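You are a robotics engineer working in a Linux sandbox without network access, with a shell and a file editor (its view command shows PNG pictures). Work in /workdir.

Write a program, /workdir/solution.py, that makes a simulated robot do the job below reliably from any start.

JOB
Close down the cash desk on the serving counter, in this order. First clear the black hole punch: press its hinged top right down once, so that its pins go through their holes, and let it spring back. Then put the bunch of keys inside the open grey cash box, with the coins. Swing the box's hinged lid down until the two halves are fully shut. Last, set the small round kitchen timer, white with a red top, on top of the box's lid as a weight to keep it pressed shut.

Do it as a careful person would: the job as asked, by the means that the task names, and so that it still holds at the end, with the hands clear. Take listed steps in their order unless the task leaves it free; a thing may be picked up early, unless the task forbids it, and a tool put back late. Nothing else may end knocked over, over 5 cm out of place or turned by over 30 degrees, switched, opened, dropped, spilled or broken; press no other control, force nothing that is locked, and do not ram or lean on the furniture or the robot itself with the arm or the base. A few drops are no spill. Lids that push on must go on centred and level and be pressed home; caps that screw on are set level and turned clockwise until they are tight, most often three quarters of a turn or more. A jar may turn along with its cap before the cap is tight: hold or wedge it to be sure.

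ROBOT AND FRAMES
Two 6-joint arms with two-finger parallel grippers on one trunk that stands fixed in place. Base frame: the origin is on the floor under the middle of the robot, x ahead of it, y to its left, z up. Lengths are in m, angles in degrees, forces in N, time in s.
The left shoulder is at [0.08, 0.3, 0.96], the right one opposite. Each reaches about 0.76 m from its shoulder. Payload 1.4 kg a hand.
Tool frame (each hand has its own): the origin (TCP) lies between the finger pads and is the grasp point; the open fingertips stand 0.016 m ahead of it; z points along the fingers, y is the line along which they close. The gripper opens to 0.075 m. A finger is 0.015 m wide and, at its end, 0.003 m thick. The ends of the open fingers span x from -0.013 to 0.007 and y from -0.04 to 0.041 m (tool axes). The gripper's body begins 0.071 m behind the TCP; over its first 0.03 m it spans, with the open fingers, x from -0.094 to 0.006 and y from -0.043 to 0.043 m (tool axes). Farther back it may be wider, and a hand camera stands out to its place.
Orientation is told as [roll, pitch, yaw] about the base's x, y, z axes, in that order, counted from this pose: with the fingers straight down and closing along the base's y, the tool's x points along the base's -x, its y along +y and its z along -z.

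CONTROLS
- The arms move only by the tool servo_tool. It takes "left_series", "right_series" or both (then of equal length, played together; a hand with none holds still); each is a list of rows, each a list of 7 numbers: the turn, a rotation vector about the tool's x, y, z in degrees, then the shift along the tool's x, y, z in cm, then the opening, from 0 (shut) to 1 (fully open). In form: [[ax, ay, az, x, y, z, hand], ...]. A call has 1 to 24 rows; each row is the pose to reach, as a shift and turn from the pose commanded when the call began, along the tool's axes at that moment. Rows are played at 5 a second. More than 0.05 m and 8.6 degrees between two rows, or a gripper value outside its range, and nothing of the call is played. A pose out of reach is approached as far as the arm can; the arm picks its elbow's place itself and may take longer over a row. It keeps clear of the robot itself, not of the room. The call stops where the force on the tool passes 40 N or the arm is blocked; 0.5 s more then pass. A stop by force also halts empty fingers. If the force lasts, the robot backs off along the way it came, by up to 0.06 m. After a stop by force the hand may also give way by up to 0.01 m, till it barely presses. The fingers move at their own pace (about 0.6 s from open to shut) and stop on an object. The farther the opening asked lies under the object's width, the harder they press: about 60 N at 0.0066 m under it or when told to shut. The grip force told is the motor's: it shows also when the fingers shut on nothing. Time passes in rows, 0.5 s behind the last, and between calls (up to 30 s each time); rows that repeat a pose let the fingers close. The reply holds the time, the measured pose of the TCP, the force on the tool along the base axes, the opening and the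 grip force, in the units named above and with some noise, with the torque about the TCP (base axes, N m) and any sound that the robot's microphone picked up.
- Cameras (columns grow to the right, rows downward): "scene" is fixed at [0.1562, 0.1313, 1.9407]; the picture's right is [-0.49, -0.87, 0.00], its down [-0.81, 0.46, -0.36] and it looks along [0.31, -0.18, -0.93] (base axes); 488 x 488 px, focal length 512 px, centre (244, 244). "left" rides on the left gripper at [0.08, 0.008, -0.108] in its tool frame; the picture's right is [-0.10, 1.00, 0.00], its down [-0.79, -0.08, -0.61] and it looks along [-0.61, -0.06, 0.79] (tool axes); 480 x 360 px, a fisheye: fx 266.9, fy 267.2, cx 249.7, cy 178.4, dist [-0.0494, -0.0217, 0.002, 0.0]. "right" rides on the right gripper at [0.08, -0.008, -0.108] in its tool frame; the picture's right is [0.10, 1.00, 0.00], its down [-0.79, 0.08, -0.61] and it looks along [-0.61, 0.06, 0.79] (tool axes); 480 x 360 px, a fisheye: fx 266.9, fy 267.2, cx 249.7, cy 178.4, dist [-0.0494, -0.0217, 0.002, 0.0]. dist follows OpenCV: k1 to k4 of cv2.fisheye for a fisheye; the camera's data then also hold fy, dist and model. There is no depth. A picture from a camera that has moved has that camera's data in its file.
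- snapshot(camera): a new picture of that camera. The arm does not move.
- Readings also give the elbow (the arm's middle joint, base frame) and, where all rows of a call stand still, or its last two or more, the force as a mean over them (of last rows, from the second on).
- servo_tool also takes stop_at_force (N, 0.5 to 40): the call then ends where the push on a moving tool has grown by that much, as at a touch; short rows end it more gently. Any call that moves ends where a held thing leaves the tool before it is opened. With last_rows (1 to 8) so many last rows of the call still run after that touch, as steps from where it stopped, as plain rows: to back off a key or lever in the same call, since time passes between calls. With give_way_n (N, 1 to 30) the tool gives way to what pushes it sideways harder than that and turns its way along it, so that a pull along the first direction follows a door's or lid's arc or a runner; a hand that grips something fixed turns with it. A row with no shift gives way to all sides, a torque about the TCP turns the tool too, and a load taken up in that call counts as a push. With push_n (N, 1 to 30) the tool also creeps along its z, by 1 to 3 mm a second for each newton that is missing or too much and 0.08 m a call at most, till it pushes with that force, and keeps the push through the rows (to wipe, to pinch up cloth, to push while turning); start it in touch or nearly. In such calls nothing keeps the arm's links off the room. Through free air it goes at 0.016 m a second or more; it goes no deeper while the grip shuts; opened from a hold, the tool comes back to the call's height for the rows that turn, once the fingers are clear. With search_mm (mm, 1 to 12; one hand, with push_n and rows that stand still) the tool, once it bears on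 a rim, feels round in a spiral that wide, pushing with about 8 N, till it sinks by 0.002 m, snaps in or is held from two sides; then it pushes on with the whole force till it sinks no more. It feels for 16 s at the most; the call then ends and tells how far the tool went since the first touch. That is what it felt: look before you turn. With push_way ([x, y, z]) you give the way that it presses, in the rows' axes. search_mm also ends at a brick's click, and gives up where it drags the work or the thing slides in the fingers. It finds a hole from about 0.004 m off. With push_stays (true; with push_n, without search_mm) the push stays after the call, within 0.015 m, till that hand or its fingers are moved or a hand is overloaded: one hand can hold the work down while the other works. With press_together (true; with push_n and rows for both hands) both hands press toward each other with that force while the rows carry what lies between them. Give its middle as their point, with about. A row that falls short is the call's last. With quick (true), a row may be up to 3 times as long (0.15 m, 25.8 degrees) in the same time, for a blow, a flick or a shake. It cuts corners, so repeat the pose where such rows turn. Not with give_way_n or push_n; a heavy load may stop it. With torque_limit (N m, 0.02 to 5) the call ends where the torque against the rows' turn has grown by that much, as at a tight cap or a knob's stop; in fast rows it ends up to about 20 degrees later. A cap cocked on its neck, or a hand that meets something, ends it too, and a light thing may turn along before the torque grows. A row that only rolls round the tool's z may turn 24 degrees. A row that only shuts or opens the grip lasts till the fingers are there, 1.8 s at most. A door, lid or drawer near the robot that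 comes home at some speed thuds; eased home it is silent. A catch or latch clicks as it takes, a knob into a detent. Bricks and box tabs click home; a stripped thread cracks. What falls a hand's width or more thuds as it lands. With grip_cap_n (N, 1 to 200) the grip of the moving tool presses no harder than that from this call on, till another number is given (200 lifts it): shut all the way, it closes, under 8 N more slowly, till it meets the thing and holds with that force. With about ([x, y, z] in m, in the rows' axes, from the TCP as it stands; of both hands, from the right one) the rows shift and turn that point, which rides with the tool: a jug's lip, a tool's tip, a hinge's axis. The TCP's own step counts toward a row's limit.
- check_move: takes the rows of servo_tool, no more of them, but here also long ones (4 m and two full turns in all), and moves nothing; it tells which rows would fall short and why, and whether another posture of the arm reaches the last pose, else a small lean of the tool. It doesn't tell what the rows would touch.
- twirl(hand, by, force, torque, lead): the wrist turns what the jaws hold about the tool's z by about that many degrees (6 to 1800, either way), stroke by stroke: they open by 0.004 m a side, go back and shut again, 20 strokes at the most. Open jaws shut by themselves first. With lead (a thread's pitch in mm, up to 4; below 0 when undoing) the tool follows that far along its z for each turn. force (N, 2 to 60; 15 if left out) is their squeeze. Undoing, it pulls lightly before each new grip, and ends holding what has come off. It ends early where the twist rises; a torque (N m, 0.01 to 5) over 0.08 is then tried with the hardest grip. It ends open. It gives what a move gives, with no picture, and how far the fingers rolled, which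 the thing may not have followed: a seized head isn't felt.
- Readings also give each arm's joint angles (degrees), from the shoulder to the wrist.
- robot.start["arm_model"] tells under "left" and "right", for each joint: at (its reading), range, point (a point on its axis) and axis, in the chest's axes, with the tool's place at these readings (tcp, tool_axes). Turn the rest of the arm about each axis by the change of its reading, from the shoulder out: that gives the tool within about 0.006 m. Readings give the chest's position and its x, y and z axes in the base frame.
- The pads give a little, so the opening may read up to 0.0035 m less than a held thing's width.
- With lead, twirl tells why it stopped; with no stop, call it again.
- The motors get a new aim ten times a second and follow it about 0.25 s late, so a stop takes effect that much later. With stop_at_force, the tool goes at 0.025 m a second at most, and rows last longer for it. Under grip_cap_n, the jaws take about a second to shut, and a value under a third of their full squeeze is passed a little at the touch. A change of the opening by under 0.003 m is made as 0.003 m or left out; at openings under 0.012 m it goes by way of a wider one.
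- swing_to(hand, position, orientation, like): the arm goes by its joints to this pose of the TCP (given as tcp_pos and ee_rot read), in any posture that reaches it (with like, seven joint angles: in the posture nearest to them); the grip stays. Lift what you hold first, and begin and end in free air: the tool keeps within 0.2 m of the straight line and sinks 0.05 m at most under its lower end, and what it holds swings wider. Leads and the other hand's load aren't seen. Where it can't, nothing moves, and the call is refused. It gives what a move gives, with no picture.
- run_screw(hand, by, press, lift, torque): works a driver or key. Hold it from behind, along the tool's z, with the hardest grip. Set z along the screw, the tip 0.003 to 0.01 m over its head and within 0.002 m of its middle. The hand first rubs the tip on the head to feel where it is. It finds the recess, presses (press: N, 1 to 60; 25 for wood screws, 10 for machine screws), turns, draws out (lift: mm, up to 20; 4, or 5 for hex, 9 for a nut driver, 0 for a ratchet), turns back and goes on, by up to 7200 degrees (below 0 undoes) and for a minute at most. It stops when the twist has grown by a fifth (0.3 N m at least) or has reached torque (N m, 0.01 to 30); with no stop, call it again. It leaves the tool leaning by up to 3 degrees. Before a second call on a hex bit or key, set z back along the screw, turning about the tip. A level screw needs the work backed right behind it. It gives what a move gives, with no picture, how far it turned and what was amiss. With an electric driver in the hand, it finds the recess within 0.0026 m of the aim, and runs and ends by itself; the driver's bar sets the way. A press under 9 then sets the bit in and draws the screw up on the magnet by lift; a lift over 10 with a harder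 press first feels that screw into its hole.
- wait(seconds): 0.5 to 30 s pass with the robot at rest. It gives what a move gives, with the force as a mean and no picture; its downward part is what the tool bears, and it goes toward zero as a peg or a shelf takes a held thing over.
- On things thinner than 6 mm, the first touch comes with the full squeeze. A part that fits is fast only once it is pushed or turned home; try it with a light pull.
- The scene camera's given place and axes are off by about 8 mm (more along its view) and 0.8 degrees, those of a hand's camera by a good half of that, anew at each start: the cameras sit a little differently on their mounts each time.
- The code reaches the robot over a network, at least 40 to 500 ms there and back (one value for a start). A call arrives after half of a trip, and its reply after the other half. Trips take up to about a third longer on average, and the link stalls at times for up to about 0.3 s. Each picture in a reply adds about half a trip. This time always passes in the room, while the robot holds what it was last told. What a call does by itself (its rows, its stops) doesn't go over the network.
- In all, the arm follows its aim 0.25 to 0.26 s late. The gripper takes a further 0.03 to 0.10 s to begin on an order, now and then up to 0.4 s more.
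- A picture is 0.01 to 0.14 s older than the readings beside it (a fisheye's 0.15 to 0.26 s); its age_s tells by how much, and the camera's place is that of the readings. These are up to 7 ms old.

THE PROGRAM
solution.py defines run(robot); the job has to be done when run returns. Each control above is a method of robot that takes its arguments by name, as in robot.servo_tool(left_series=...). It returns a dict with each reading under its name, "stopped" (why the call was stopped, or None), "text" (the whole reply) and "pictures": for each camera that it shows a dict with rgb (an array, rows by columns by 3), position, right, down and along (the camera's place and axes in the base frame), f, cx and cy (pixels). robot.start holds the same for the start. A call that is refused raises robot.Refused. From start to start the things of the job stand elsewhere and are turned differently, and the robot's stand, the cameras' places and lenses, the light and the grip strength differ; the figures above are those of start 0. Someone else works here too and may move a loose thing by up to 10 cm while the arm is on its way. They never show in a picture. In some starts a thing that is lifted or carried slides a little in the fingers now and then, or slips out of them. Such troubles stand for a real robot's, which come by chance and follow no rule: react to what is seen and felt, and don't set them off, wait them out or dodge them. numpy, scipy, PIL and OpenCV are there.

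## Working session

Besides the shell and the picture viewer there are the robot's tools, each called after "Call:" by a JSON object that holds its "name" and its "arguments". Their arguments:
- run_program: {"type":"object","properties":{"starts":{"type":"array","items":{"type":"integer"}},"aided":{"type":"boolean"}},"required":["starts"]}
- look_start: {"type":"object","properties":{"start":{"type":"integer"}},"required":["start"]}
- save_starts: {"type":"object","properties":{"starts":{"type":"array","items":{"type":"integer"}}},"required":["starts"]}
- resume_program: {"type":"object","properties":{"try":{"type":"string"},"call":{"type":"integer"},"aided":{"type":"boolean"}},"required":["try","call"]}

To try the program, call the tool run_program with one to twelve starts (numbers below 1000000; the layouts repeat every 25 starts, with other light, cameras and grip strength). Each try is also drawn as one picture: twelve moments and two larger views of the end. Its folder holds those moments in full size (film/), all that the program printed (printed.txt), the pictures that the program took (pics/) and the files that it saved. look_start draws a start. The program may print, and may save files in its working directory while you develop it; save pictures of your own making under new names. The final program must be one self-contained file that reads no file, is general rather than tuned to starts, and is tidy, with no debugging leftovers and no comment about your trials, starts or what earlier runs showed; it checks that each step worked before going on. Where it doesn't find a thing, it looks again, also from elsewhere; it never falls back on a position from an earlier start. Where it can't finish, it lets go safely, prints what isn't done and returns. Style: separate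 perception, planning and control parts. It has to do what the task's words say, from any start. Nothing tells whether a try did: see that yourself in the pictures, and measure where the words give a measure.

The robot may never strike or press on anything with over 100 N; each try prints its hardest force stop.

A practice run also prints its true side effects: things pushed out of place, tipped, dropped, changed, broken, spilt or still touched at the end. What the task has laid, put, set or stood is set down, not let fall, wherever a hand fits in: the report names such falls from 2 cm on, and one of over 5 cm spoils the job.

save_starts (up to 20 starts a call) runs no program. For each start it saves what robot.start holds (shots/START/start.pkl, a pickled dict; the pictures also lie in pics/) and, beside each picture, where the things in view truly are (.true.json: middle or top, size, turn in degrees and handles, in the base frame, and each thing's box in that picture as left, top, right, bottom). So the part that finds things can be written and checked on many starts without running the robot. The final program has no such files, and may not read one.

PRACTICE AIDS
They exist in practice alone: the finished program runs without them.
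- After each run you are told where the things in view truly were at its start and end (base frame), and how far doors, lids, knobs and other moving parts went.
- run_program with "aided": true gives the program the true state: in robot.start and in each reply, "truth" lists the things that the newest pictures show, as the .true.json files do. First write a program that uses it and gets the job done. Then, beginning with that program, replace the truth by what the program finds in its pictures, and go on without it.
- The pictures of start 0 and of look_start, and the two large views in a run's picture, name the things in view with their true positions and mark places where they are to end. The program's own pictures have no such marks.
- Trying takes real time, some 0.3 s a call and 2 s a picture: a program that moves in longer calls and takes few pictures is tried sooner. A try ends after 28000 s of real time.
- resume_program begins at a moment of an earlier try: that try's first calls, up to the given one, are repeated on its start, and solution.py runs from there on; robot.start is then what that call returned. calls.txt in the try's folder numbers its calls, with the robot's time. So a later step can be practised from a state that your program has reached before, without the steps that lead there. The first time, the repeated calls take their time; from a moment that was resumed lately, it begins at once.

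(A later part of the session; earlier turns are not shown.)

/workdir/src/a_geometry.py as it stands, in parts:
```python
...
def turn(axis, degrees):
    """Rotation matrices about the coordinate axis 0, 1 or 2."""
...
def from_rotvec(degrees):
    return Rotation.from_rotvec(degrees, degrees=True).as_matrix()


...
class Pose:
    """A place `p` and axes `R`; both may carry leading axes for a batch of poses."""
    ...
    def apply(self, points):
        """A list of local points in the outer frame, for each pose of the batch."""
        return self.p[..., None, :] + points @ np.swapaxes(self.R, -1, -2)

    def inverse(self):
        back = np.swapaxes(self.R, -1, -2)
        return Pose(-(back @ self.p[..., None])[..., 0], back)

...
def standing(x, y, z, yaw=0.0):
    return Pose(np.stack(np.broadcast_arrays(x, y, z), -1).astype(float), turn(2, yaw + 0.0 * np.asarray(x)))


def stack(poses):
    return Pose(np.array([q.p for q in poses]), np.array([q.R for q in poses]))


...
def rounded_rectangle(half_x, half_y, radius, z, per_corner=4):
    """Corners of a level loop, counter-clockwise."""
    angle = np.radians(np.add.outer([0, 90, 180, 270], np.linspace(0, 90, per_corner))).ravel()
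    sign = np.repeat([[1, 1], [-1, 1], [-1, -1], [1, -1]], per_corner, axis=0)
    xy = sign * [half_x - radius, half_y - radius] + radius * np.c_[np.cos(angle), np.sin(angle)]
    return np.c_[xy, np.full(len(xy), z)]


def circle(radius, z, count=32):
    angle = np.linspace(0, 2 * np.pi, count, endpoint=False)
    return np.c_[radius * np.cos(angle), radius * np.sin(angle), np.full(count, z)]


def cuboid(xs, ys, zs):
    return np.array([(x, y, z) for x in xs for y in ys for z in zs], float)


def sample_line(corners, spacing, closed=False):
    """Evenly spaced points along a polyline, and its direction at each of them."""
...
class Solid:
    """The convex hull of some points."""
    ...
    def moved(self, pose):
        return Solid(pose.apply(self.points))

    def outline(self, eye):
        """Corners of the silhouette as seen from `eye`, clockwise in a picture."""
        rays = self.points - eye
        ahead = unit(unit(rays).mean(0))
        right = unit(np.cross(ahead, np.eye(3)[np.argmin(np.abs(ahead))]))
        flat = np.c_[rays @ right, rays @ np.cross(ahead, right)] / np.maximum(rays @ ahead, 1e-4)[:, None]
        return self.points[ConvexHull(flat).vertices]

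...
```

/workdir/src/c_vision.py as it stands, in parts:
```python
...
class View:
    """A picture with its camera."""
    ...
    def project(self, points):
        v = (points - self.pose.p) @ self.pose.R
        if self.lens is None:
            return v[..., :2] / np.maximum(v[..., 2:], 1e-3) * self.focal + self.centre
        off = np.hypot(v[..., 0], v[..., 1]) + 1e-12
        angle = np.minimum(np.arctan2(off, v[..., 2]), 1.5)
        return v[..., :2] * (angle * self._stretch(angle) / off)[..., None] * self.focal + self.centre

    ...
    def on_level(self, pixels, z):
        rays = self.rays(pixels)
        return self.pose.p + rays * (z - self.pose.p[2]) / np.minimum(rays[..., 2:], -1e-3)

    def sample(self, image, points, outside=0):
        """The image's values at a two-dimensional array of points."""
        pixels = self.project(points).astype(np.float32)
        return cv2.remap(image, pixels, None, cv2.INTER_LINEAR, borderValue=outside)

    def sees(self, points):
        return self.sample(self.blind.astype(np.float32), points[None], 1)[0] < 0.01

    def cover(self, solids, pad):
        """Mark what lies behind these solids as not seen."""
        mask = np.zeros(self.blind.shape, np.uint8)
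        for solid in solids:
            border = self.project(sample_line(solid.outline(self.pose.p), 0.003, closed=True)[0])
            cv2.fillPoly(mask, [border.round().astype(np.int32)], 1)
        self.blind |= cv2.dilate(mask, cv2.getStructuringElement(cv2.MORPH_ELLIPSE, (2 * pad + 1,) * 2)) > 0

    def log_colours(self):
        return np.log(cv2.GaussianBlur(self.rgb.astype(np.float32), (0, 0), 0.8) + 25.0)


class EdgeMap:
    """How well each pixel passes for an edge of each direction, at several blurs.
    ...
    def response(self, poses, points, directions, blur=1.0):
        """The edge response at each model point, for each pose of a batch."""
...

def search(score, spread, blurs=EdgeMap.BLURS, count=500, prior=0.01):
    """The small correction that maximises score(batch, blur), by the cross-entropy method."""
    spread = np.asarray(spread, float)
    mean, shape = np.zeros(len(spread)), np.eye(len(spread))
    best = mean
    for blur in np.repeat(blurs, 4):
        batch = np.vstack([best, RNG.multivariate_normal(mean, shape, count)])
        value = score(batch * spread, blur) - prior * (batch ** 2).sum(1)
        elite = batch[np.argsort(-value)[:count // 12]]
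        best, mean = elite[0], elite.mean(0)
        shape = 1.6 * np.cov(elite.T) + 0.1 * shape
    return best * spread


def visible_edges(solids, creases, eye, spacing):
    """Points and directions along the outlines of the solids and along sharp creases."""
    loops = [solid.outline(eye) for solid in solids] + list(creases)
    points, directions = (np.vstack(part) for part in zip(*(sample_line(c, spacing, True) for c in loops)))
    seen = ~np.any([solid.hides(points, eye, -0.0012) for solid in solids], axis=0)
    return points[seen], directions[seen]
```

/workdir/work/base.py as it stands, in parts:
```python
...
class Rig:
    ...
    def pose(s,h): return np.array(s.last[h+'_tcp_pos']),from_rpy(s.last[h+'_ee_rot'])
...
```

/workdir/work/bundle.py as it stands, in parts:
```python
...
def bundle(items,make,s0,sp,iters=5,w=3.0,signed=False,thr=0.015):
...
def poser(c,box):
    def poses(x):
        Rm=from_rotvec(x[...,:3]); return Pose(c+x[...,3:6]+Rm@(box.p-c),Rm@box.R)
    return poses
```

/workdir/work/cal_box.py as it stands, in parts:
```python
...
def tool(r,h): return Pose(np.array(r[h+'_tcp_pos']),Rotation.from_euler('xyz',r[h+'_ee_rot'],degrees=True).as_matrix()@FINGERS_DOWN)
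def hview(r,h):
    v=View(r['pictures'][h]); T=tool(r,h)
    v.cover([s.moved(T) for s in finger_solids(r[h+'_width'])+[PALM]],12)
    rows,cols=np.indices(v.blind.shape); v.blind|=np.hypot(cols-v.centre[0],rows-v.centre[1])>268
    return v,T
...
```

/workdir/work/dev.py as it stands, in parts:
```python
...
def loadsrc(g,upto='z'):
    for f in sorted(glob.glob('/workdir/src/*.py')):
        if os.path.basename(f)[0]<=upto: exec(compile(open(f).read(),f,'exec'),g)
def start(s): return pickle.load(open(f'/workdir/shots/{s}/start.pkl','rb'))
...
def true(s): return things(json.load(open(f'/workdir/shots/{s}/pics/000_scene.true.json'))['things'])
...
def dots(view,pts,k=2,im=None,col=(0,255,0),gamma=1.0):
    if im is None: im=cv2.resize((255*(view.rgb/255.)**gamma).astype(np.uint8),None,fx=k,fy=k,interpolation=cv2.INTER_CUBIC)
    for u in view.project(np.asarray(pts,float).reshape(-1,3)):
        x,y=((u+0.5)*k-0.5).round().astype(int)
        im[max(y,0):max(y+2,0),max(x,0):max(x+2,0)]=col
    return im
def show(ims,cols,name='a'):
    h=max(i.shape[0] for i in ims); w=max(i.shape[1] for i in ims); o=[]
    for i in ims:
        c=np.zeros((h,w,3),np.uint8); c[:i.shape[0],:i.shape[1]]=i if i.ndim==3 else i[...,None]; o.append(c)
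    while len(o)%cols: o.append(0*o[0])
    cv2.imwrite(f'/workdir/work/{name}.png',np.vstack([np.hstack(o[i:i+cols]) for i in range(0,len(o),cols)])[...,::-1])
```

View /workdir/work/a.png

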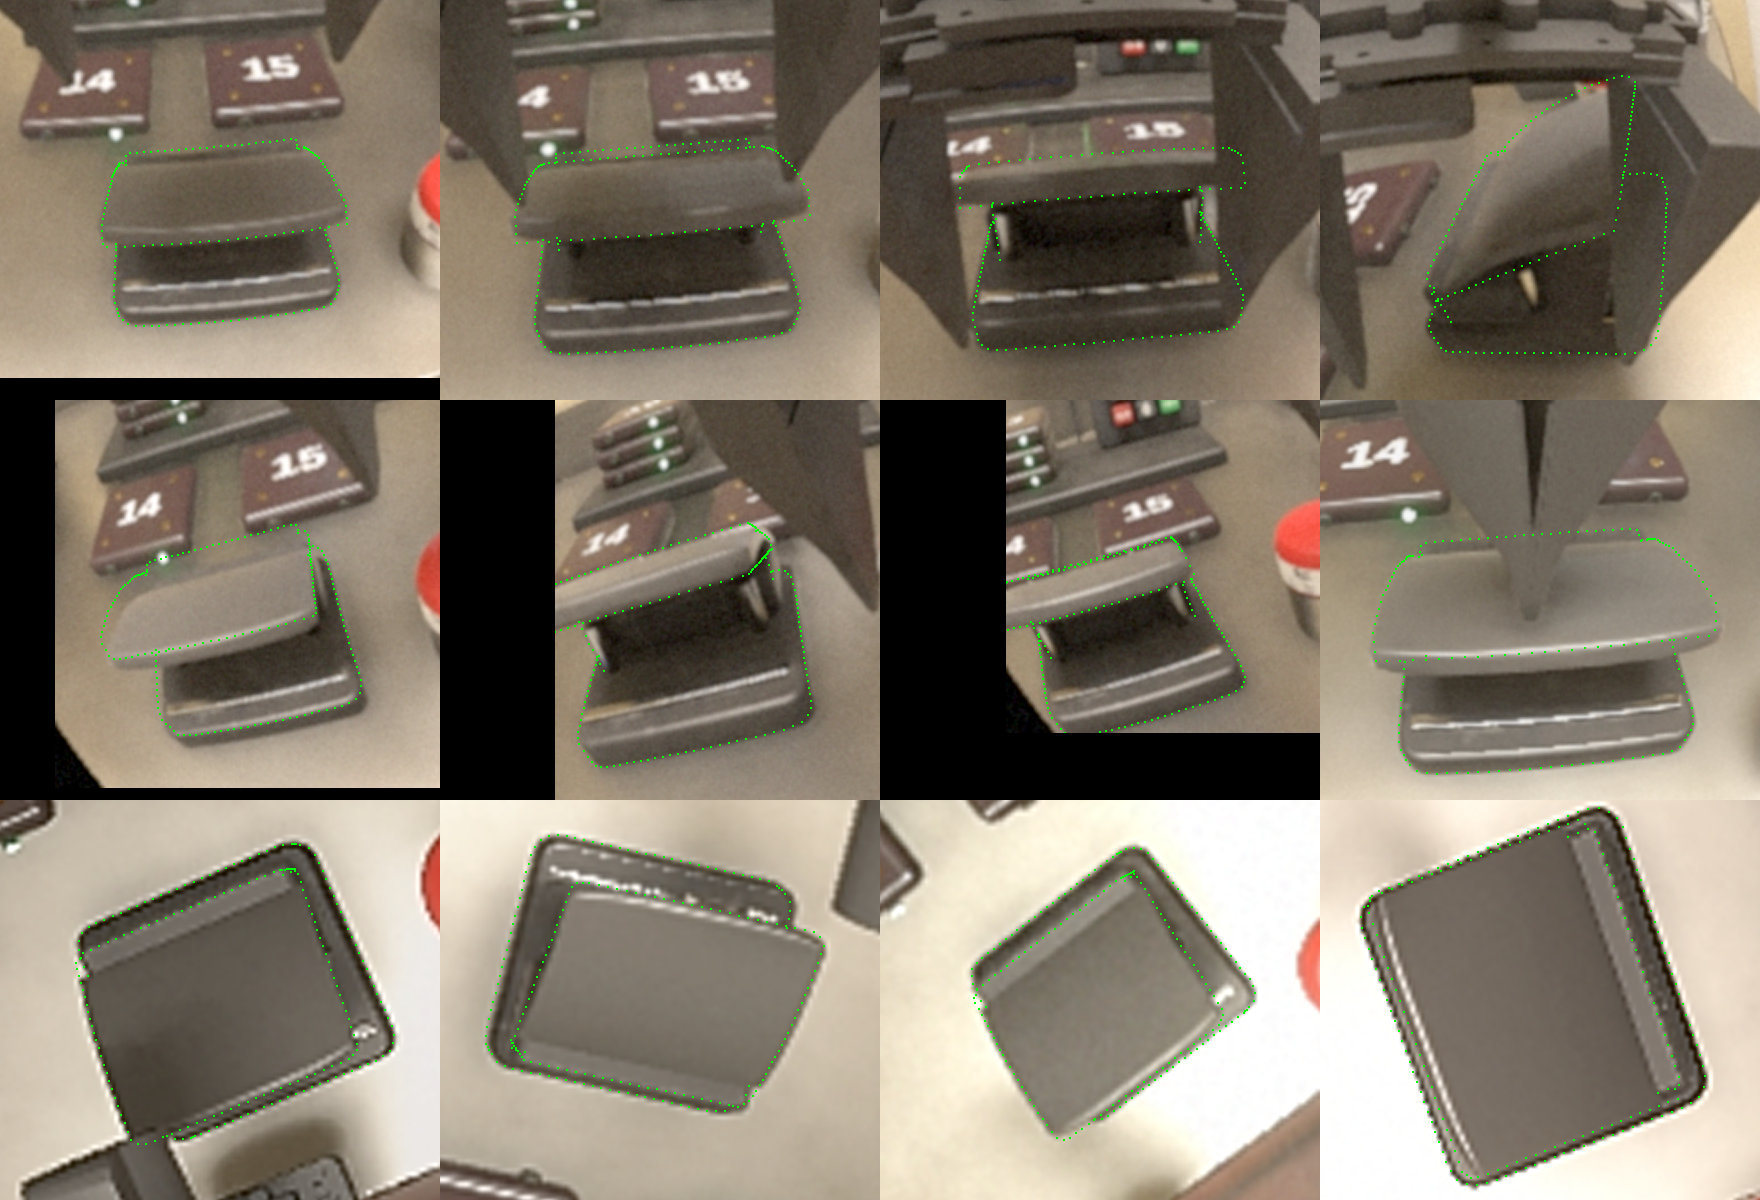

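```bash
cd /workdir/work; cat > cal_timer.py <<'E'
from bundle import *
def red(v):
    c=v.log_colours(); return c[...,0]-0.5*(c[...,1]+c[...,2])
def make(s,arg=None):
    r1,z1,r2,z2,r3,z3,rb=s
    C=Solid(circle(r1,z1),circle(r2,z2),circle(r3,z3)); B=Solid(circle(rb,0.001),circle(.031,0.034),circle(r1-.0003,z1))
    def f(eye,sp):
        P,D=sample_line(C.outline(eye),sp,True)
        if arg: return P,D
        P2,D2=sample_line(B.outline(eye),sp,True); k=P2[:,2]<z1-.004
        return np.vstack([P,P2[k]]),np.vstack([D,D2[k]])
    return f
s0=[.031,.049,.029,.057,.02,.061,.031]
items=[]
for n,ids,p in ((4,(5,7,15,17,19),(.489,.132)),(5,(5,),(.453,.093))):
    L=log(n)
    for i in ids:
        v,T=hview(L[i-1][1],'left'); items.append(dict(v=v,img=v.log_colours(),pose=poser(T.p,standing(*p,.88)),x=np.array([-1.2,-1.3,-.8,.006,0,0]),spread=[.7,.7,1.5,.005,.005,.004],arg=0,sp=.003))
for I in items:
    v=I['v']; E=EdgeMap(v,red(v),.05,True); P,D=make(s0,1)(I['pose'](I['x']).inverse().at(v.pose.p),.003)
    I['x']=I['x']+search(lambda x,b:E.response(I['pose'](x+I['x']),P,D,b).mean(1),I['spread'],prior=.01)
s=bundle(items,make,s0,[.002,.003,.003,.003,.004,.001,.001],6,4.0)
ims=[]
for I in items:
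    q=I['pose'](I['x']); v=I['v']; P,_=make(s)(q.inverse().at(v.pose.p),0.003); k=2.6
    im=dots(v,q.apply(P),k); c=(v.project(q.at([0,0,.035]))*k).astype(int); im=np.pad(im,((170,170),(150,150),(0,0)))[c[1]:c[1]+340,c[0]:c[0]+300]
    ims.append(im[::-1,::-1]); print(I['x'][:3],I['x'][3:]*1000,end='|')
show(ims,6)
E
python3 cal_timer.py
cat > cal_fing.py <<'E'
from bundle import *
def lines(s,w):
    t0,t1,t2,z1,z2,f0,f1,f2,zt=s; P=[];D=[]
    for sd in (1,-1):
        c=np.array([(f2,0,-.035),(f1,0,-.005),(f0,0,zt),(.007,0.0005,zt),(.007,t0,zt-.003),(.007,t1,z1),(.007,t2,z2)])*[1,sd,1]+[0,sd*w/2,0]
        yield c[::sd]
def make(s,w):
    def f(eye,sp):
        o=[sample_line(c,sp) for c in lines(s,w)]
        return np.vstack([a for a,b in o]),np.vstack([b for a,b in o])
    return f
s0=[.002,.0072,.0215,-.015,-.047,-.004,-.022,-.041,.0155]
items=[]
for s in range(0,40,2):
    d=start(s)
    for h in ('left','right'):
        v=View(d['pictures'][h]); v.pose=tool(d,h).inverse()@v.pose
        items.append(dict(v=v,img=v.log_colours(),pose=poser(np.zeros(3),standing(0,0,0)),x=np.zeros(6),spread=[.4,.4,.4,.0025,.0025,.0025],arg=.075,sp=.002))
for I in items:
    v=I['v']; E=EdgeMap(v,I['img'],.03); P,D=make(s0,.075)(0,.002)
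    I['x']=search(lambda x,b:E.response(I['pose'](x),P,D,b).mean(1),I['spread'],prior=.003)
s=bundle(items,make,s0,[.001,.002,.002,.003,.003,.003,.003,.003,.001],5,3.0)
X=np.array([I['x'] for I in items])*[1,1,1,1e3,1e3,1e3]; print(X[::2].mean(0),X[1::2].mean(0),X.std(0),np.abs(X).max(0))
ims=[]
for I in items[:6]:
    q=I['pose'](I['x']); ims.append(dots(I['v'],q.apply(make(s,.075)(0,.003)[0]),1.7,gamma=.6)[220:500,110:710])
show(ims,3,'b')
a=cv2.imread('a.png');b=cv2.imread('b.png');cv2.imwrite('a.png',np.vstack([a,b]))
E
python3 cal_fing.py
```

```text
0 0.5 [31.1 49.3 28.5 57.3 20.3 60.9 30.8]
1 0.5 [30.8 48.9 28.2 56.9 20.  61.  30.4]
2 0.5 [30.6 48.8 28.1 56.8 19.8 61.  30.2]
3 0.25 [30.5 48.6 28.  56.5 19.6 60.9 30.1]
4 0.25 [30.5 48.5 27.9 56.4 19.3 60.8 30.1]
5 0.25 [30.4 48.5 27.9 56.4 19.1 60.9 30.1]
sd [0.3 0.6 0.5 0.7 2.1 0.9 0.4]
[-0.3 -0.5  1. ] [ 5.2 -1.7  4.4]|[-0.4 -0.5  0.7] [ 4.2 -0.4  3.5]|[-0.5 -0.1 -0.5] [ 9.2 -7.2  1.4]|[-0.5  0.4 -0.3] [10.7 -5.9  0.6]|[-0.6 -0.5 -1.3] [ 7.6 -8.5  7.9]|[-0.6 -1.2  0.3] [ 0.6 -5.   5.8]|0 0.5 [  2.1   7.1  20.8 -14.5 -47.2  -5.3 -21.7 -40.3  15. ]
1 0.25 [  2.    7.   20.6 -14.3 -47.1  -5.5 -21.8 -40.2  15. ]
2 0.25 [  2.    6.9  20.7 -14.2 -47.4  -5.7 -21.8 -40.2  15. ]
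3 0.25 [  2.    6.9  20.7 -14.2 -47.6  -5.6 -21.8 -40.1  15. ]
4 0.25 [  2.1   7.   20.  -14.1 -45.7  -5.5 -21.7 -40.   15. ]
sd [0.2 0.2 0.6 0.6 1.2 0.4 0.4 0.4 0.4]
[ 0.  -0.  -0.1 -0.1 -0.4  0.3] [ 0.  -0.   0.1 -0.8  0.9 -0.3] [0.2 0.1 0.1 3.6 3.2 3.8] [0.4 0.2 0.3 9.3 7.3 7.6]
```

View /workdir/work/a.png

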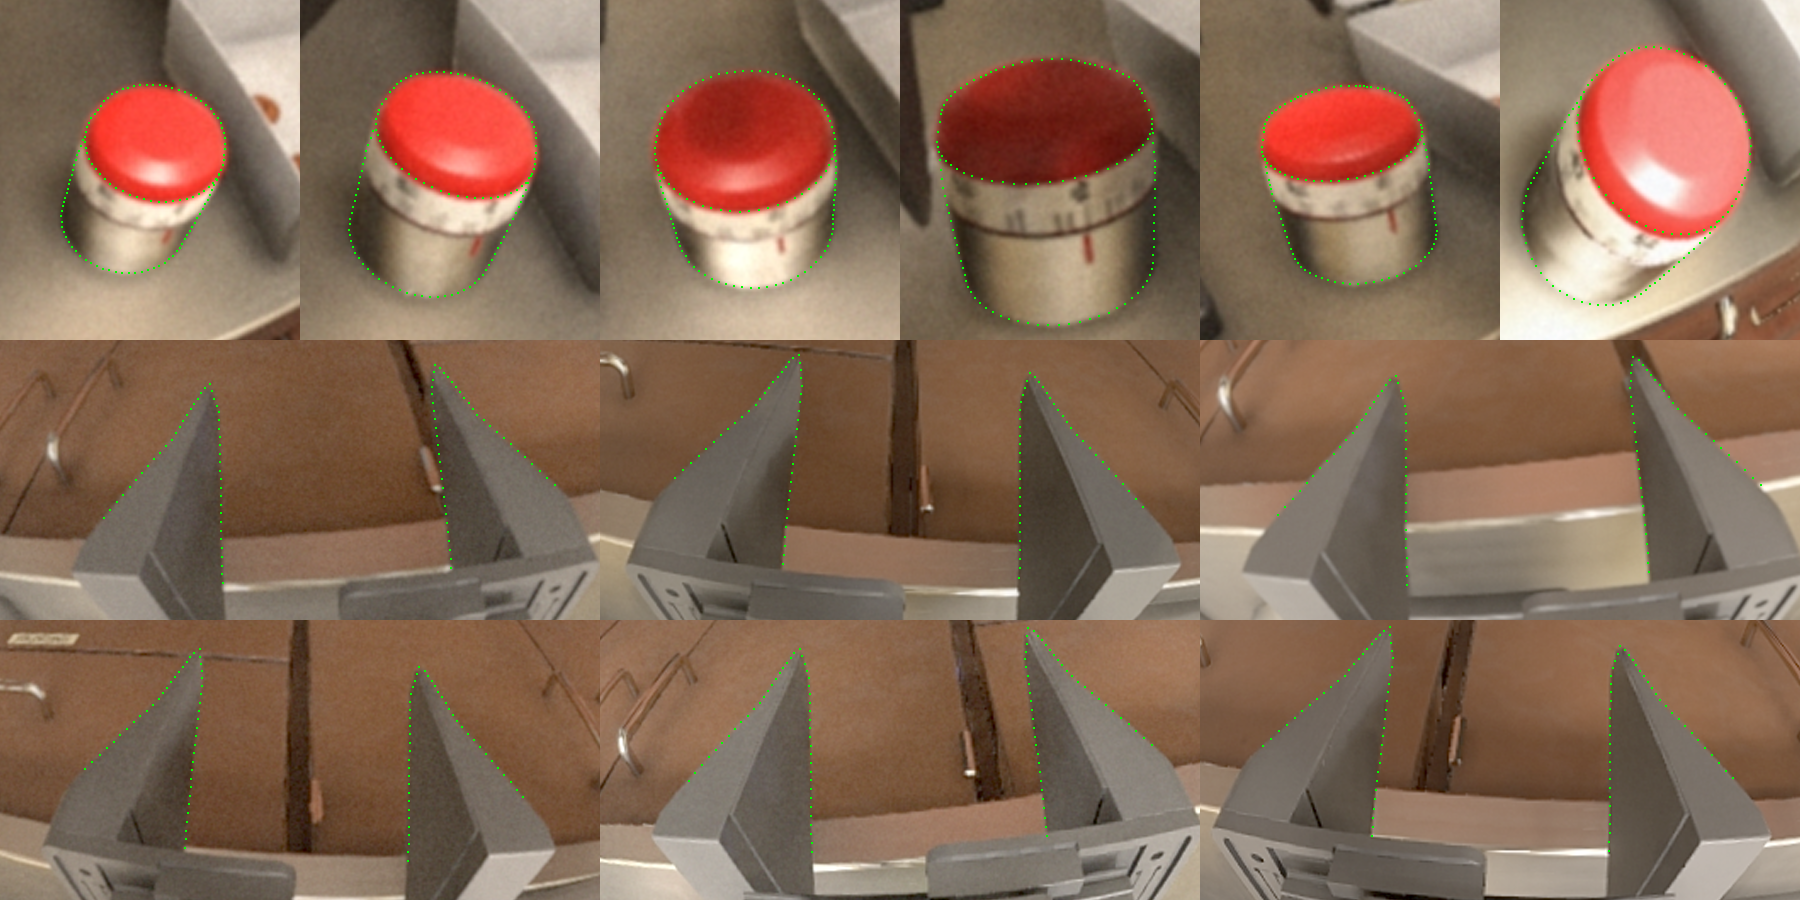

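```bash
cd /workdir; cat > src/b_shapes.py <<'E'


# ======================================================================================
# Shapes of the hand and of the things
# ======================================================================================

COUNTER_Z = 0.88
FULL_OPENING = 0.075
TIP = np.array([0.0, 0.0, 0.0155])

# Sections of a finger in the tool frame: z, far x, near x, thickness at the near and far edge.
FINGER_SECTIONS = ((0.015, -0.0055, 0.007, 0.0018, 0.0018), (-0.014, -0.027, 0.007, 0.007, 0.004),
                   (-0.046, -0.047, 0.007, 0.020, 0.016), (-0.066, -0.088, 0.007, 0.0235, 0.0235))
PALM = Solid(cuboid((-0.094, 0.006), (-0.044, 0.044), (-0.101, -0.071)))
FINGER_RACK = Solid(cuboid((-0.02, 0.006), (-0.04, 0.04), (-0.071, -0.061)))


def finger_corners(side, width):
    """Corners of each section: far inner, near inner, near outer, far outer."""
    corners = [[(far, 0, z), (near, 0, z), (near, thick_near, z), (far, thick_far, z)]
               for z, far, near, thick_near, thick_far in FINGER_SECTIONS]
    return (np.array(corners) + [0, width / 2, 0]) * [1, side, 1]


def hand_solids(width):
    fingers = [finger_corners(side, width) for side in (1, -1)]
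    return [Solid(a, b) for finger in fingers for a, b in zip(finger, finger[1:])] + [PALM, FINGER_RACK]


def finger_edges(width):
    """The fingers' silhouette as their own camera sees it."""
    lines = [sample_line(np.vstack([c[2::-1, 0], c[:3, 2]]), 0.002)
             for c in (finger_corners(side, width) for side in (1, -1))]
    return [np.vstack(part) for part in zip(*lines)]


# The box's frame: x along the hinge, y from the front to the hinge, origin under its middle.
BOX_HALF = np.array([0.125, 0.084])
BOX_RIM_Z = 0.053
COIN_TOP_Z = 0.006
HINGE = np.array([0.0, 0.086, 0.054])
LID_THICK = 0.0305
LID_OPEN = 105.0
HANDLE_HALF = np.array([0.055, 0.005])
BOX_RIM = rounded_rectangle(*BOX_HALF, 0.011, BOX_RIM_Z)
BOX_BASE = Solid(BOX_RIM, rounded_rectangle(0.119, 0.0765, 0.011, 0.001))
LID_RIM = rounded_rectangle(*BOX_HALF, 0.011, 0.0)
LID = Solid(LID_RIM, rounded_rectangle(0.1228, 0.0812, 0.011, 0.0237),
            rounded_rectangle(0.111, 0.070, 0.011, LID_THICK))


def lid_pose(angle):
    """The lid's frame in the box's frame; its origin is the middle of the lid's rim."""
    axes = turn(0, -np.asarray(angle, float))
    return Pose(HINGE - axes @ (HINGE * [1, 1, 0]), axes)


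def box_parts(angle):
    """The solids of the box with its lid at this angle, and its sharp rims."""
    lid = lid_pose(angle)
    return [BOX_BASE, LID.moved(lid)], [BOX_RIM, lid.apply(LID_RIM)]


# The punch's frame: x from the lever's raised end to its hinge.
PUNCH_PIVOT = np.array([0.029, 0.0, 0.034])
PUNCH_BUTTON = np.array([-0.036, 0.0, 0.0722])
PUNCH_STROKE = 16.0
PUNCH_BASE = Solid(*(rounded_rectangle(0.0525, 0.0575, 0.011, z) for z in (0.0, 0.011)))
PUNCH_FRAME = Solid(cuboid((0.0, 0.04), (-0.0486, 0.0486), (0.007, 0.04)))
PUNCH_LEVER = Solid([(x, side * y, z) for side in (1, -1) for x, y, z in (
    (-0.044, 0.051, 0.074), (-0.048, 0.049, 0.070), (-0.045, 0.053, 0.0613), (-0.025, 0.051, 0.0703),
    (0.0, 0.051, 0.0607), (0.02, 0.051, 0.049), (0.0377, 0.053, 0.035), (0.0377, 0.053, 0.03))])


def lever_pose(angle):
    axes = turn(1, -np.asarray(angle, float))
    return Pose(PUNCH_PIVOT - axes @ PUNCH_PIVOT, axes)


def punch_parts(angle=0.0):
    return [PUNCH_BASE, PUNCH_FRAME, PUNCH_LEVER.moved(lever_pose(angle))], []


TIMER_RADIUS = 0.031
TIMER_HEIGHT = 0.061
TIMER_CAP = Solid(circle(0.0304, 0.0485), circle(0.0279, 0.0564), circle(0.019, TIMER_HEIGHT))
TIMER = Solid(TIMER_CAP.points, circle(TIMER_RADIUS, 0.0))

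# The keys' frame: x from the ring along the middle key; the blue head lies lowest, toward -y.
KEY_RING = np.array([-0.021, 0.0, 0.0])
KEY_HEADS = np.array([-0.0045, 0.0, 0.0])
KEY_HEADS_WIDTH = 0.045
KEY_BLUE = np.array([[-0.006, -0.017, 0.0], [-0.0105, -0.0145, 0.0], [-0.0015, -0.0135, 0.0]])


def key_edges():
    blade = np.array([(0.0275, 0.0045), (0.051, 0.0045), (0.0555, 0.0), (0.051, -0.0045), (0.0275, -0.0045)])
    head = np.array([(0.006, 0.0108), (0.025, 0.0108), (0.0275, 0.0045)])
    lines = [sample_line(circle(0.0135, 0.004)[7:26] + KEY_RING, 0.003)]
    for angle, z, side in ((30, 0.006, 1), (0, 0.004, 0), (-30, 0.002, -1)):
        for flat in [blade] + [head * [1, side]] * abs(side):
            lines.append(sample_line(Pose(KEY_RING, turn(2, angle)).apply(np.c_[flat, np.full(len(flat), z)]), 0.003))
    return [np.vstack(part) for part in zip(*lines)]
E
cat > src/d_find.py <<'E'


@dataclass
class Sighting:
    """Where a thing was seen, how well its edges matched (0 to 1) and which share of them was in view."""
    pose: Pose
    match: float = 0.0
    share: float = 0.0

    @property
    def merit(self):
        return self.match * min(1.0, self.share / 0.6) ** 0.5


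def nudged(pose, pivot, change):
    """The pose turned about `pivot` by change[:3] (degrees) and shifted by change[3:]."""
    axes = from_rotvec(change[..., :3])
    return Pose(pivot + change[..., 3:] + axes @ (pose.p - pivot), axes @ pose.R)


def fit(edges, model, guess, spread, pivot=None, blurs=EdgeMap.BLURS, count=500, bonus=None):
    """Move the model (points, directions) from `guess` onto the picture's edges."""
    pivot = guess.p if pivot is None else pivot

    def score(change, blur):
        poses = nudged(guess, pivot, change)
        return edges.response(poses, *model, blur).mean(1) + (bonus(poses) if bonus else 0.0)

    return judge(edges, model, nudged(guess, pivot, search(score, spread, blurs, count)))


def judge(edges, model, pose):
    seen = edges.view.sees(pose.apply(model[0]))
    response = edges.response(pose[None], *model)[0]
    return Sighting(pose, response[seen].sum() / max(seen.sum(), 1), seen.mean())


def seen_from(view, parts, pose, spacing):
    return visible_edges(*parts, pose.inverse().at(view.pose.p), spacing)


def colour_edges(view):
    return EdgeMap(view, view.log_colours(), 0.03)


def work_area(step):
    """A grid over the part of the counter that the arms can reach."""
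    x, y = np.meshgrid(np.arange(0.34, 0.78, step), np.arange(-0.7, 0.6, step), indexing="ij")
    return np.stack([x, y, np.full(x.shape, COUNTER_Z)], -1)


def peaks(points, values, apart, count):
    """Indices of the highest values whose points lie at least `apart` from each other."""
    chosen, values = [], np.array(values, float)
    while len(chosen) < count and np.isfinite(values.max()):
        chosen.append(values.argmax())
        values[np.linalg.norm(points - points[chosen[-1]], axis=-1) < apart] = -np.inf
    return chosen


def sweep(edges, model, places, yaws, blur, count, apart):
    """The best few upright poses of a model among all these places and turns."""
    scores = np.array([edges.response(standing(*places.T, yaw), *model, blur).mean(1) for yaw in yaws])
    return [standing(*places[i], yaws[scores[:, i].argmax()]) for i in peaks(places, scores.max(0), apart, count)]


def flat_spread(shift, yaw):
    return [0.01, 0.01, yaw, shift, shift, 1e-5]


def find_box(view, edges, angles=(LID_OPEN,)):
    """Search a view from above for the box; gives its sighting and the lid's angle."""
    top = BOX_RIM if max(angles) > 0 else lid_pose(0.0).apply(LID_RIM + 0.012 * UP)
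    places = work_area(0.008).reshape(-1, 3)
    places = places[view.sees(places)]
    found = []
    for pose in sweep(edges, sample_line(top, 0.025, True), places, np.arange(0, 180, 4.0), 2.0, 6, 0.025):
        for guess in (pose, pose @ standing(0, 0, 0, 180)):
            for angle in angles:
                model = seen_from(view, box_parts(angle), guess, 0.012)
                found.append((fit(edges, model, guess, flat_spread(0.005, 2.0), blurs=(2.0, 1.0), count=150), angle))
    best, angle = max(found, key=lambda f: f[0].merit)
    model = seen_from(view, box_parts(angle), best.pose, 0.006)
    return fit(edges, model, best.pose, [0.5, 0.5, 1.0, 0.005, 0.005, 0.01], blurs=(2.0, 1.0)), angle


def find_punch(view, edges):
    """Search a view from above for the punch: dark all round its outline, and plain on top."""
    colours = view.log_colours()
    dark = EdgeMap(view, -colours.mean(2), 0.06, signed=True)
    places = work_area(0.008).reshape(-1, 3)
    places = places[view.sees(places)]
    foot = sample_line(rounded_rectangle(0.0525, 0.0575, 0.011, 0.02)[::-1], 0.015, True)
    top = PUNCH_PIVOT + np.array([(x, y, 0.008 - 0.45 * x) for x in np.linspace(-0.06, -0.01, 9)
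                                  for y in np.linspace(-0.04, 0.04, 11)])
    found = []
    for pose in sweep(dark, foot, places, np.arange(-45, 45, 9.0), 4.0, 8, 0.06):
        model = seen_from(view, punch_parts(), pose, 0.005)
        sighting = fit(dark, model, pose, flat_spread(0.008, 6.0), blurs=(4.0, 2.0, 1.0), count=200)
        surface = view.sample(colours, sighting.pose.apply(top)[None])[0]
        mottled = np.diff(np.percentile(surface.mean(1), [10, 90]))[0]
        tinted = np.median(surface[:, 0] - 2 * surface[:, 1] + surface[:, 2])
        found.append(replace(sighting, match=sighting.match - 0.5 * max(mottled - 0.3, 0) - 2 * max(tinted - 0.06, 0)))
    return max(found, key=lambda s: s.merit)


def redness(view):
    colours = view.log_colours()
    return colours[..., 0] - np.maximum(colours[..., 1], colours[..., 2]) - np.abs(colours[..., 1] - colours[..., 2])


def find_timer(view, level, depth_spread=1e-5):
    """Search for the timer's red cap, the timer standing at height `level`."""
    red = redness(view)
    edges = EdgeMap(view, red, 0.05, signed=True)
    mask = (red > 0.42) & (view.rgb[..., 0] > 60) & ~view.blind
    _, _, stats, centres = cv2.connectedComponentsWithStats(mask.astype(np.uint8))
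    disc = np.vstack([circle(r, 0.057, 12) for r in (0.008, 0.016, 0.024)])
    found = [Sighting(standing(0, 0, level))]
    for index in 1 + np.argsort(-stats[1:, cv2.CC_STAT_AREA])[:8]:
        guess = standing(*view.on_level(centres[index], level + 0.055)[:2], level)
        if stats[index, cv2.CC_STAT_AREA] < 40 or not (0.3 < guess.p[0] < 0.85 and abs(guess.p[1]) < 0.75):
            continue
        model = seen_from(view, ([TIMER_CAP], []), guess, 0.003)
        sighting = fit(edges, model, guess, [0.01, 0.01, 0.01, 0.012, 0.012, depth_spread], count=300)
        inside = sighting.pose.apply(disc)
        inside = inside[view.sees(inside)]
        filled = np.mean(view.sample(red, inside[None]) > 0.3) if len(inside) else 0.0
        found.append(replace(sighting, match=sighting.match * filled))
    return max(found, key=lambda s: s.merit)


def find_keys(view, edges, level, depth_spread=1e-5, near=None):
    """Search for the keys at height `level`: a small blue patch with three blades beside it."""
    colours = view.log_colours()
    blue = colours[..., 2] - 0.5 * (colours[..., 0] + colours[..., 1])
    grid = work_area(0.002) * [1, 1, 0] + level * UP
    plan = view.sample(blue, grid)
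    plan = cv2.GaussianBlur(plan, (0, 0), 1.5) - cv2.medianBlur(np.uint8(np.clip(plan * 200 + 128, 0, 255)), 21) / 200 + 0.64
    plan[view.sample(view.blind.astype(np.float32), grid, 1) > 0] = -np.inf
    if near is not None:
        plan[np.linalg.norm(grid[..., :2] - near[0][:2], axis=-1) > near[1]] = -np.inf
    model = key_edges()
    beside = sample_line(circle(0.052, 0.0), 0.008, True)[0]
    found = [Sighting(standing(0, 0, level))]
    for index in peaks(grid.reshape(-1, 3), plan.ravel(), 0.03, 6):
        spot = grid.reshape(-1, 3)[index]

        def blueness(poses):
            around = np.median(view.sample(blue, spot + beside[None]))
            return np.clip(view.sample(blue, poses.apply(KEY_BLUE)).mean(1) - around, 0, 0.3)

        yaws = np.arange(0, 360, 6.0)
        poses = Pose(spot - turn(2, yaws) @ KEY_BLUE.mean(0), turn(2, yaws))
        rough = edges.response(poses, *model, 2.0).mean(1)
        for i in peaks(poses.R[:, 0], rough, 0.3, 3):
            sighting = fit(edges, model, poses[i], [0.01, 0.01, 6.0, 0.003, 0.003, depth_spread],
                           blurs=(2.0, 1.0, 1.0), count=200, bonus=blueness)
            crossed = judge(edges, (model[0], np.cross(model[1], UP)), sighting.pose).match
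            found.append(replace(sighting, match=sighting.match - crossed + 0.5 * blueness(sighting.pose[None])[0]))
    return max(found, key=lambda s: s.merit)


def find_mount(view, tool, width):
    """Where the hand's camera truly sits in the tool frame, from how it sees its fingers."""
    spread = [0.2, 0.2, 0.2, 0.004, 0.004, 0.004]
    sighting = fit(colour_edges(view), finger_edges(width), tool, spread, count=800)
    return sighting.pose.inverse() @ view.pose, sighting.match
E
sed -i 's/count=500, prior=0.01/count=500, prior=0.003/' src/c_vision.py
cat > work/t_scene.py <<'E'
from dev import *; loadsrc(globals(),'d')
np.set_printoptions(precision=0,suppress=True,linewidth=200)
def wrap(a): return (a+180)%360-180
for s in map(int,sys.argv[1:]):
    t0=time.time(); v=View(start(s)['pictures']['scene']); T=true(s); E=colour_edges(v)
    b,_=find_box(v,E); t1=time.time()
    tb=standing(*T['cash box']['centre'][:2],.88,T['cash box']['yaw'])
    up=standing(*b.pose.p[:2],.88,b.pose.yaw); v.pose=(up@b.pose.inverse())@v.pose
    off=up.p-tb.p
    v.cover([x.moved(up) for x in box_parts(105)[0]],1)
    p=find_punch(v,E); t2=time.time(); ti=find_timer(v,.88); k=find_keys(v,E,.88)
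    def d(x,n,y0=0): 
        return f"{1000*(x.pose.p-off-T[n]['centre'])[:2]} {wrap(x.pose.yaw-T[n]['yaw']-y0):4.0f} m{x.match:.2f} s{x.share:.2f}"
    print(s,f'box {1000*off[:2]} {wrap(up.yaw-tb.yaw):.1f} m{b.match:.2f} | punch',d(p,'hole punch',90),'| timer',d(ti,'kitchen timer'),'| keys',d(k,'bunch of keys'),f'{t1-t0:.1f} {t2-t1:.1f} {time.time()-t2:.1f}')
E
cd work; export OMP_NUM_THREADS=1 OPENBLAS_NUM_THREADS=1; (python3 t_scene.py $(seq 0 19) > o1.txt 2>&1 & python3 t_scene.py $(seq 20 39) > o2.txt 2>&1; wait); cat o1.txt o2.txt
```

```text
0 box [-8. -8.] -0.1 m0.57 | punch [ 5. -1.]   -1 m0.41 s1.00 | timer [4. 0.]   92 m0.76 s1.00 | keys [-1.  2.]    1 m0.34 s1.00 2.5 0.9 0.8
1 box [-16.  12.] 1.5 m0.56 | punch [-6.  0.]    1 m0.42 s1.00 | timer [-5. -2.]  -55 m0.68 s1.00 | keys [ 92. 529.]  136 m0.22 s1.00 2.4 0.8 0.8
2 box [14.  7.] 0.3 m0.59 | punch [-1.  5.]    0 m0.41 s1.00 | timer [-1.  3.]  108 m0.70 s1.00 | keys [-1. -1.]    0 m0.40 s1.00 2.2 0.8 1.0
3 box [  2. -10.] -0.7 m0.47 | punch [4. 6.]   -1 m0.42 s1.00 | timer [2. 3.]  -26 m0.68 s1.00 | keys [-7.  0.]   -2 m0.35 s1.00 2.7 1.0 0.9
4 box [ 26. -23.] -0.6 m0.63 | punch [3. 4.]    0 m0.43 s1.00 | timer [1. 3.]   54 m0.73 s1.00 | keys [-4. -2.]   -1 m0.46 s1.00 2.6 0.9 0.8
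5 box [-20.  -5.] 0.2 m0.53 | punch [-1. -2.]    0 m0.48 s1.00 | timer [-1. -2.]  -83 m0.68 s0.47 | keys [ 4. -3.]    4 m0.40 s1.00 2.6 1.0 0.9
6 box [-5.  1.] 0.2 m0.58 | punch [3. 3.]   -0 m0.55 s1.00 | timer [ 1. -0.]  167 m0.69 s0.33 | keys [-2. -1.]   -2 m0.35 s1.00 2.5 0.8 0.9
7 box [-25.   2.] 0.5 m0.56 | punch [-3. -0.]   -0 m0.43 s1.00 | timer [-2. -0.]  -88 m0.72 s0.46 | keys [2. 0.]   -1 m0.37 s1.00 2.7 1.0 0.9
8 box [-8. 12.] -0.3 m0.61 | punch [2. 8.]    0 m0.44 s1.00 | timer [1. 5.]  -90 m0.75 s1.00 | keys [-1.  3.]    5 m0.32 s0.95 2.5 0.9 0.9
9 box [  6. -14.] -0.4 m0.63 | punch [-2.  3.]   -1 m0.42 s1.00 | timer [-1.  2.]   11 m0.72 s0.82 | keys [-0. -1.]    3 m0.38 s1.00 2.6 0.9 0.8
10 box [-8.  2.] 1.1 m0.53 | punch [-5.  2.]    1 m0.51 s1.00 | timer [-2.  0.]  141 m0.36 s1.00 | keys [7. 2.]    2 m0.44 s1.00 2.2 0.8 0.8
11 box [-18.  -2.] 0.2 m0.56 | punch [2. 2.]   -0 m0.51 s1.00 | timer [0. 1.] -137 m0.39 s1.00 | keys [-3. -3.]    3 m0.31 s1.00 2.4 0.8 0.7
12 box [-23.  -4.] -0.4 m0.60 | punch [2. 7.]   -1 m0.41 s1.00 | timer [0. 5.]  -91 m0.71 s1.00 | keys [-5. -3.]   -0 m0.40 s1.00 2.3 0.8 0.9
13 box [19. 12.] -0.7 m0.62 | punch [5. 6.]    0 m0.42 s1.00 | timer [2. 4.] -117 m0.71 s1.00 | keys [-5. -0.]    2 m0.42 s1.00 2.4 0.8 0.8
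14 box [  0. -24.] -0.1 m0.61 | punch [-3.  5.]    0 m0.46 s1.00 | timer [-2.  3.]   64 m0.35 s1.00 | keys [-1. -5.]   -1 m0.46 s1.00 2.4 0.8 0.8
15 box [-15.  -8.] 0.8 m0.64 | punch [-3.  3.]   -0 m0.49 s1.00 | timer [-5.  2.] -154 m0.30 s1.00 | keys [-0. -2.]    3 m0.38 s1.00 2.5 0.9 0.8
16 box [12.  4.] -0.8 m0.56 | punch [2. 5.]    0 m0.46 s1.00 | timer [1. 2.]  119 m0.65 s1.00 | keys [-4. -2.]    4 m0.29 s1.00 2.5 0.9 0.8
17 box [ 7. -1.] -0.1 m0.54 | punch [1. 1.]   -0 m0.43 s1.00 | timer [0. 1.] -108 m0.71 s0.57 | keys [-2. -2.]    2 m0.48 s1.00 2.3 0.9 0.9
18 box [ 2. -0.] 0.9 m0.55 | punch [-5.  4.]    1 m0.47 s1.00 | timer [-3.  2.] -168 m0.66 s0.50 | keys [ 1. -2.]    1 m0.44 s1.00 2.4 0.8 0.8
19 box [-3. -5.] 0.5 m0.61 | punch [-4.  1.]    1 m0.47 s1.00 | timer [-2.  1.]  -86 m0.71 s1.00 | keys [ -39. -120.]  -51 m0.22 s1.00 2.2 0.8 0.9
20 box [ 5. 19.] 0.1 m0.51 | punch [-1.  6.]    1 m0.45 s1.00 | timer [-1.  4.]  -12 m0.63 s1.00 | keys [-1.  1.]   -2 m0.38 s1.00 2.7 0.9 0.8
21 box [-3. -5.] 0.6 m0.53 | punch [ 1. -2.]    0 m0.49 s1.00 | timer [ 0. -1.]   57 m0.74 s0.46 | keys [ 1. -1.]   -0 m0.46 s1.00 2.1 0.8 0.9
22 box [11.  8.] 0.9 m0.60 | punch [-1. -6.]    1 m0.37 s1.00 | timer [-0. -2.]   86 m0.71 s1.00 | keys [2. 3.]   -1 m0.37 s1.00 2.6 0.9 0.8
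23 box [10. -8.] 0.4 m0.50 | punch [ 4. -3.]   -0 m0.43 s1.00 | timer [ 1. -0.]  -85 m0.60 s0.50 | keys [-0.  1.]    3 m0.42 s1.00 2.8 1.0 0.9
24 box [0. 7.] 0.4 m0.53 | punch [-5.  5.]    1 m0.41 s1.00 | timer [-5.  1.] -170 m0.65 s1.00 | keys [-0. -1.]    4 m0.40 s1.00 2.6 1.0 0.9
25 box [6. 5.] -0.0 m0.60 | punch [1. 4.]    1 m0.42 s1.00 | timer [-1.  2.]   92 m0.71 s1.00 | keys [ 0. -3.]    0 m0.41 s1.00 2.6 0.9 0.9
26 box [  2. -13.] 0.4 m0.59 | punch [-0. -2.]    0 m0.47 s1.00 | timer [ 0. -2.]  -55 m0.69 s1.00 | keys [-174.  403.] -154 m0.20 s1.00 2.4 0.8 0.8
27 box [-12.  12.] 0.1 m0.57 | punch [-2.  6.]    0 m0.43 s1.00 | timer [-1.  4.]  108 m0.69 s1.00 | keys [-110.  601.]   69 m0.26 s1.00 2.4 0.9 0.8
28 box [259. 777.] -93.9 m0.43 | punch [-250. -784.]   -0 m0.40 s1.00 | timer [-252. -784.]  -26 m0.62 s1.00 | keys [-252. -778.]    4 m0.36 s1.00 2.8 0.9 0.8
29 box [10. 20.] -0.1 m0.57 | punch [-2.  6.]    1 m0.44 s1.00 | timer [-3.  3.]   54 m0.63 s1.00 | keys [1. 0.]    5 m0.39 s1.00 2.7 0.9 0.8
30 box [ -5. -25.] -0.4 m0.57 | punch [ 3. -2.]   -1 m0.48 s1.00 | timer [ 2. -1.]  -83 m0.60 s0.47 | keys [-1. -1.]    4 m0.35 s1.00 2.5 0.8 0.8
31 box [ 12. -16.] 1.2 m0.57 | punch [-2.  2.]    0 m0.44 s1.00 | timer [-1. -0.]  167 m0.57 s0.39 | keys [ 5. -3.]    3 m0.32 s1.00 2.3 0.8 0.8
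32 box [9. 5.] 0.4 m0.55 | punch [-4.  4.]   -1 m0.43 s1.00 | timer [-2.  1.]  -88 m0.70 s0.52 | keys [ 0. -1.]   -2 m0.42 s1.00 2.5 0.8 0.8
33 box [ 8. -3.] -0.3 m0.58 | punch [-1.  3.]   -1 m0.47 s1.00 | timer [-1.  2.]  -90 m0.58 s1.00 | keys [1. 0.]    5 m0.33 s1.00 2.4 0.8 0.8
34 box [-12.  10.] -0.5 m0.61 | punch [-1.  7.]   -0 m0.45 s1.00 | timer [-1.  4.]   11 m0.69 s1.00 | keys [1. 9.]  -58 m0.30 s1.00 2.3 0.8 0.8
35 box [ 8. -2.] -0.0 m0.56 | punch [1. 3.]   -1 m0.51 s1.00 | timer [0. 1.]  141 m0.27 s1.00 | keys [ 3. -2.]    3 m0.44 s1.00 2.4 0.8 0.8
36 box [ 6. 29.] 0.3 m0.60 | punch [0. 8.]   -0 m0.55 s1.00 | timer [-0.  4.] -137 m0.59 s1.00 | keys [-2. -1.]    4 m0.30 s1.00 2.6 0.9 0.8
37 box [-4. -2.] 1.0 m0.58 | punch [-5.  4.]    0 m0.42 s1.00 | timer [-4.  2.]  -91 m0.69 s1.00 | keys [ 1. -3.]    4 m0.42 s1.00 2.4 0.8 0.8
38 box [-1. 17.] -0.5 m0.56 | punch [1. 6.]   -1 m0.45 s1.00 | timer [-1.  4.] -117 m0.65 s1.00 | keys [-4. -3.]    4 m0.43 s1.00 2.4 0.8 0.8
39 box [  3. -22.] 0.4 m0.61 | punch [-2.  3.]   -0 m0.52 s1.00 | timer [-5.  1.]   64 m0.27 s1.00 | keys [ 3. -3.]    0 m0.48 s1.00 2.3 0.8 0.8
```

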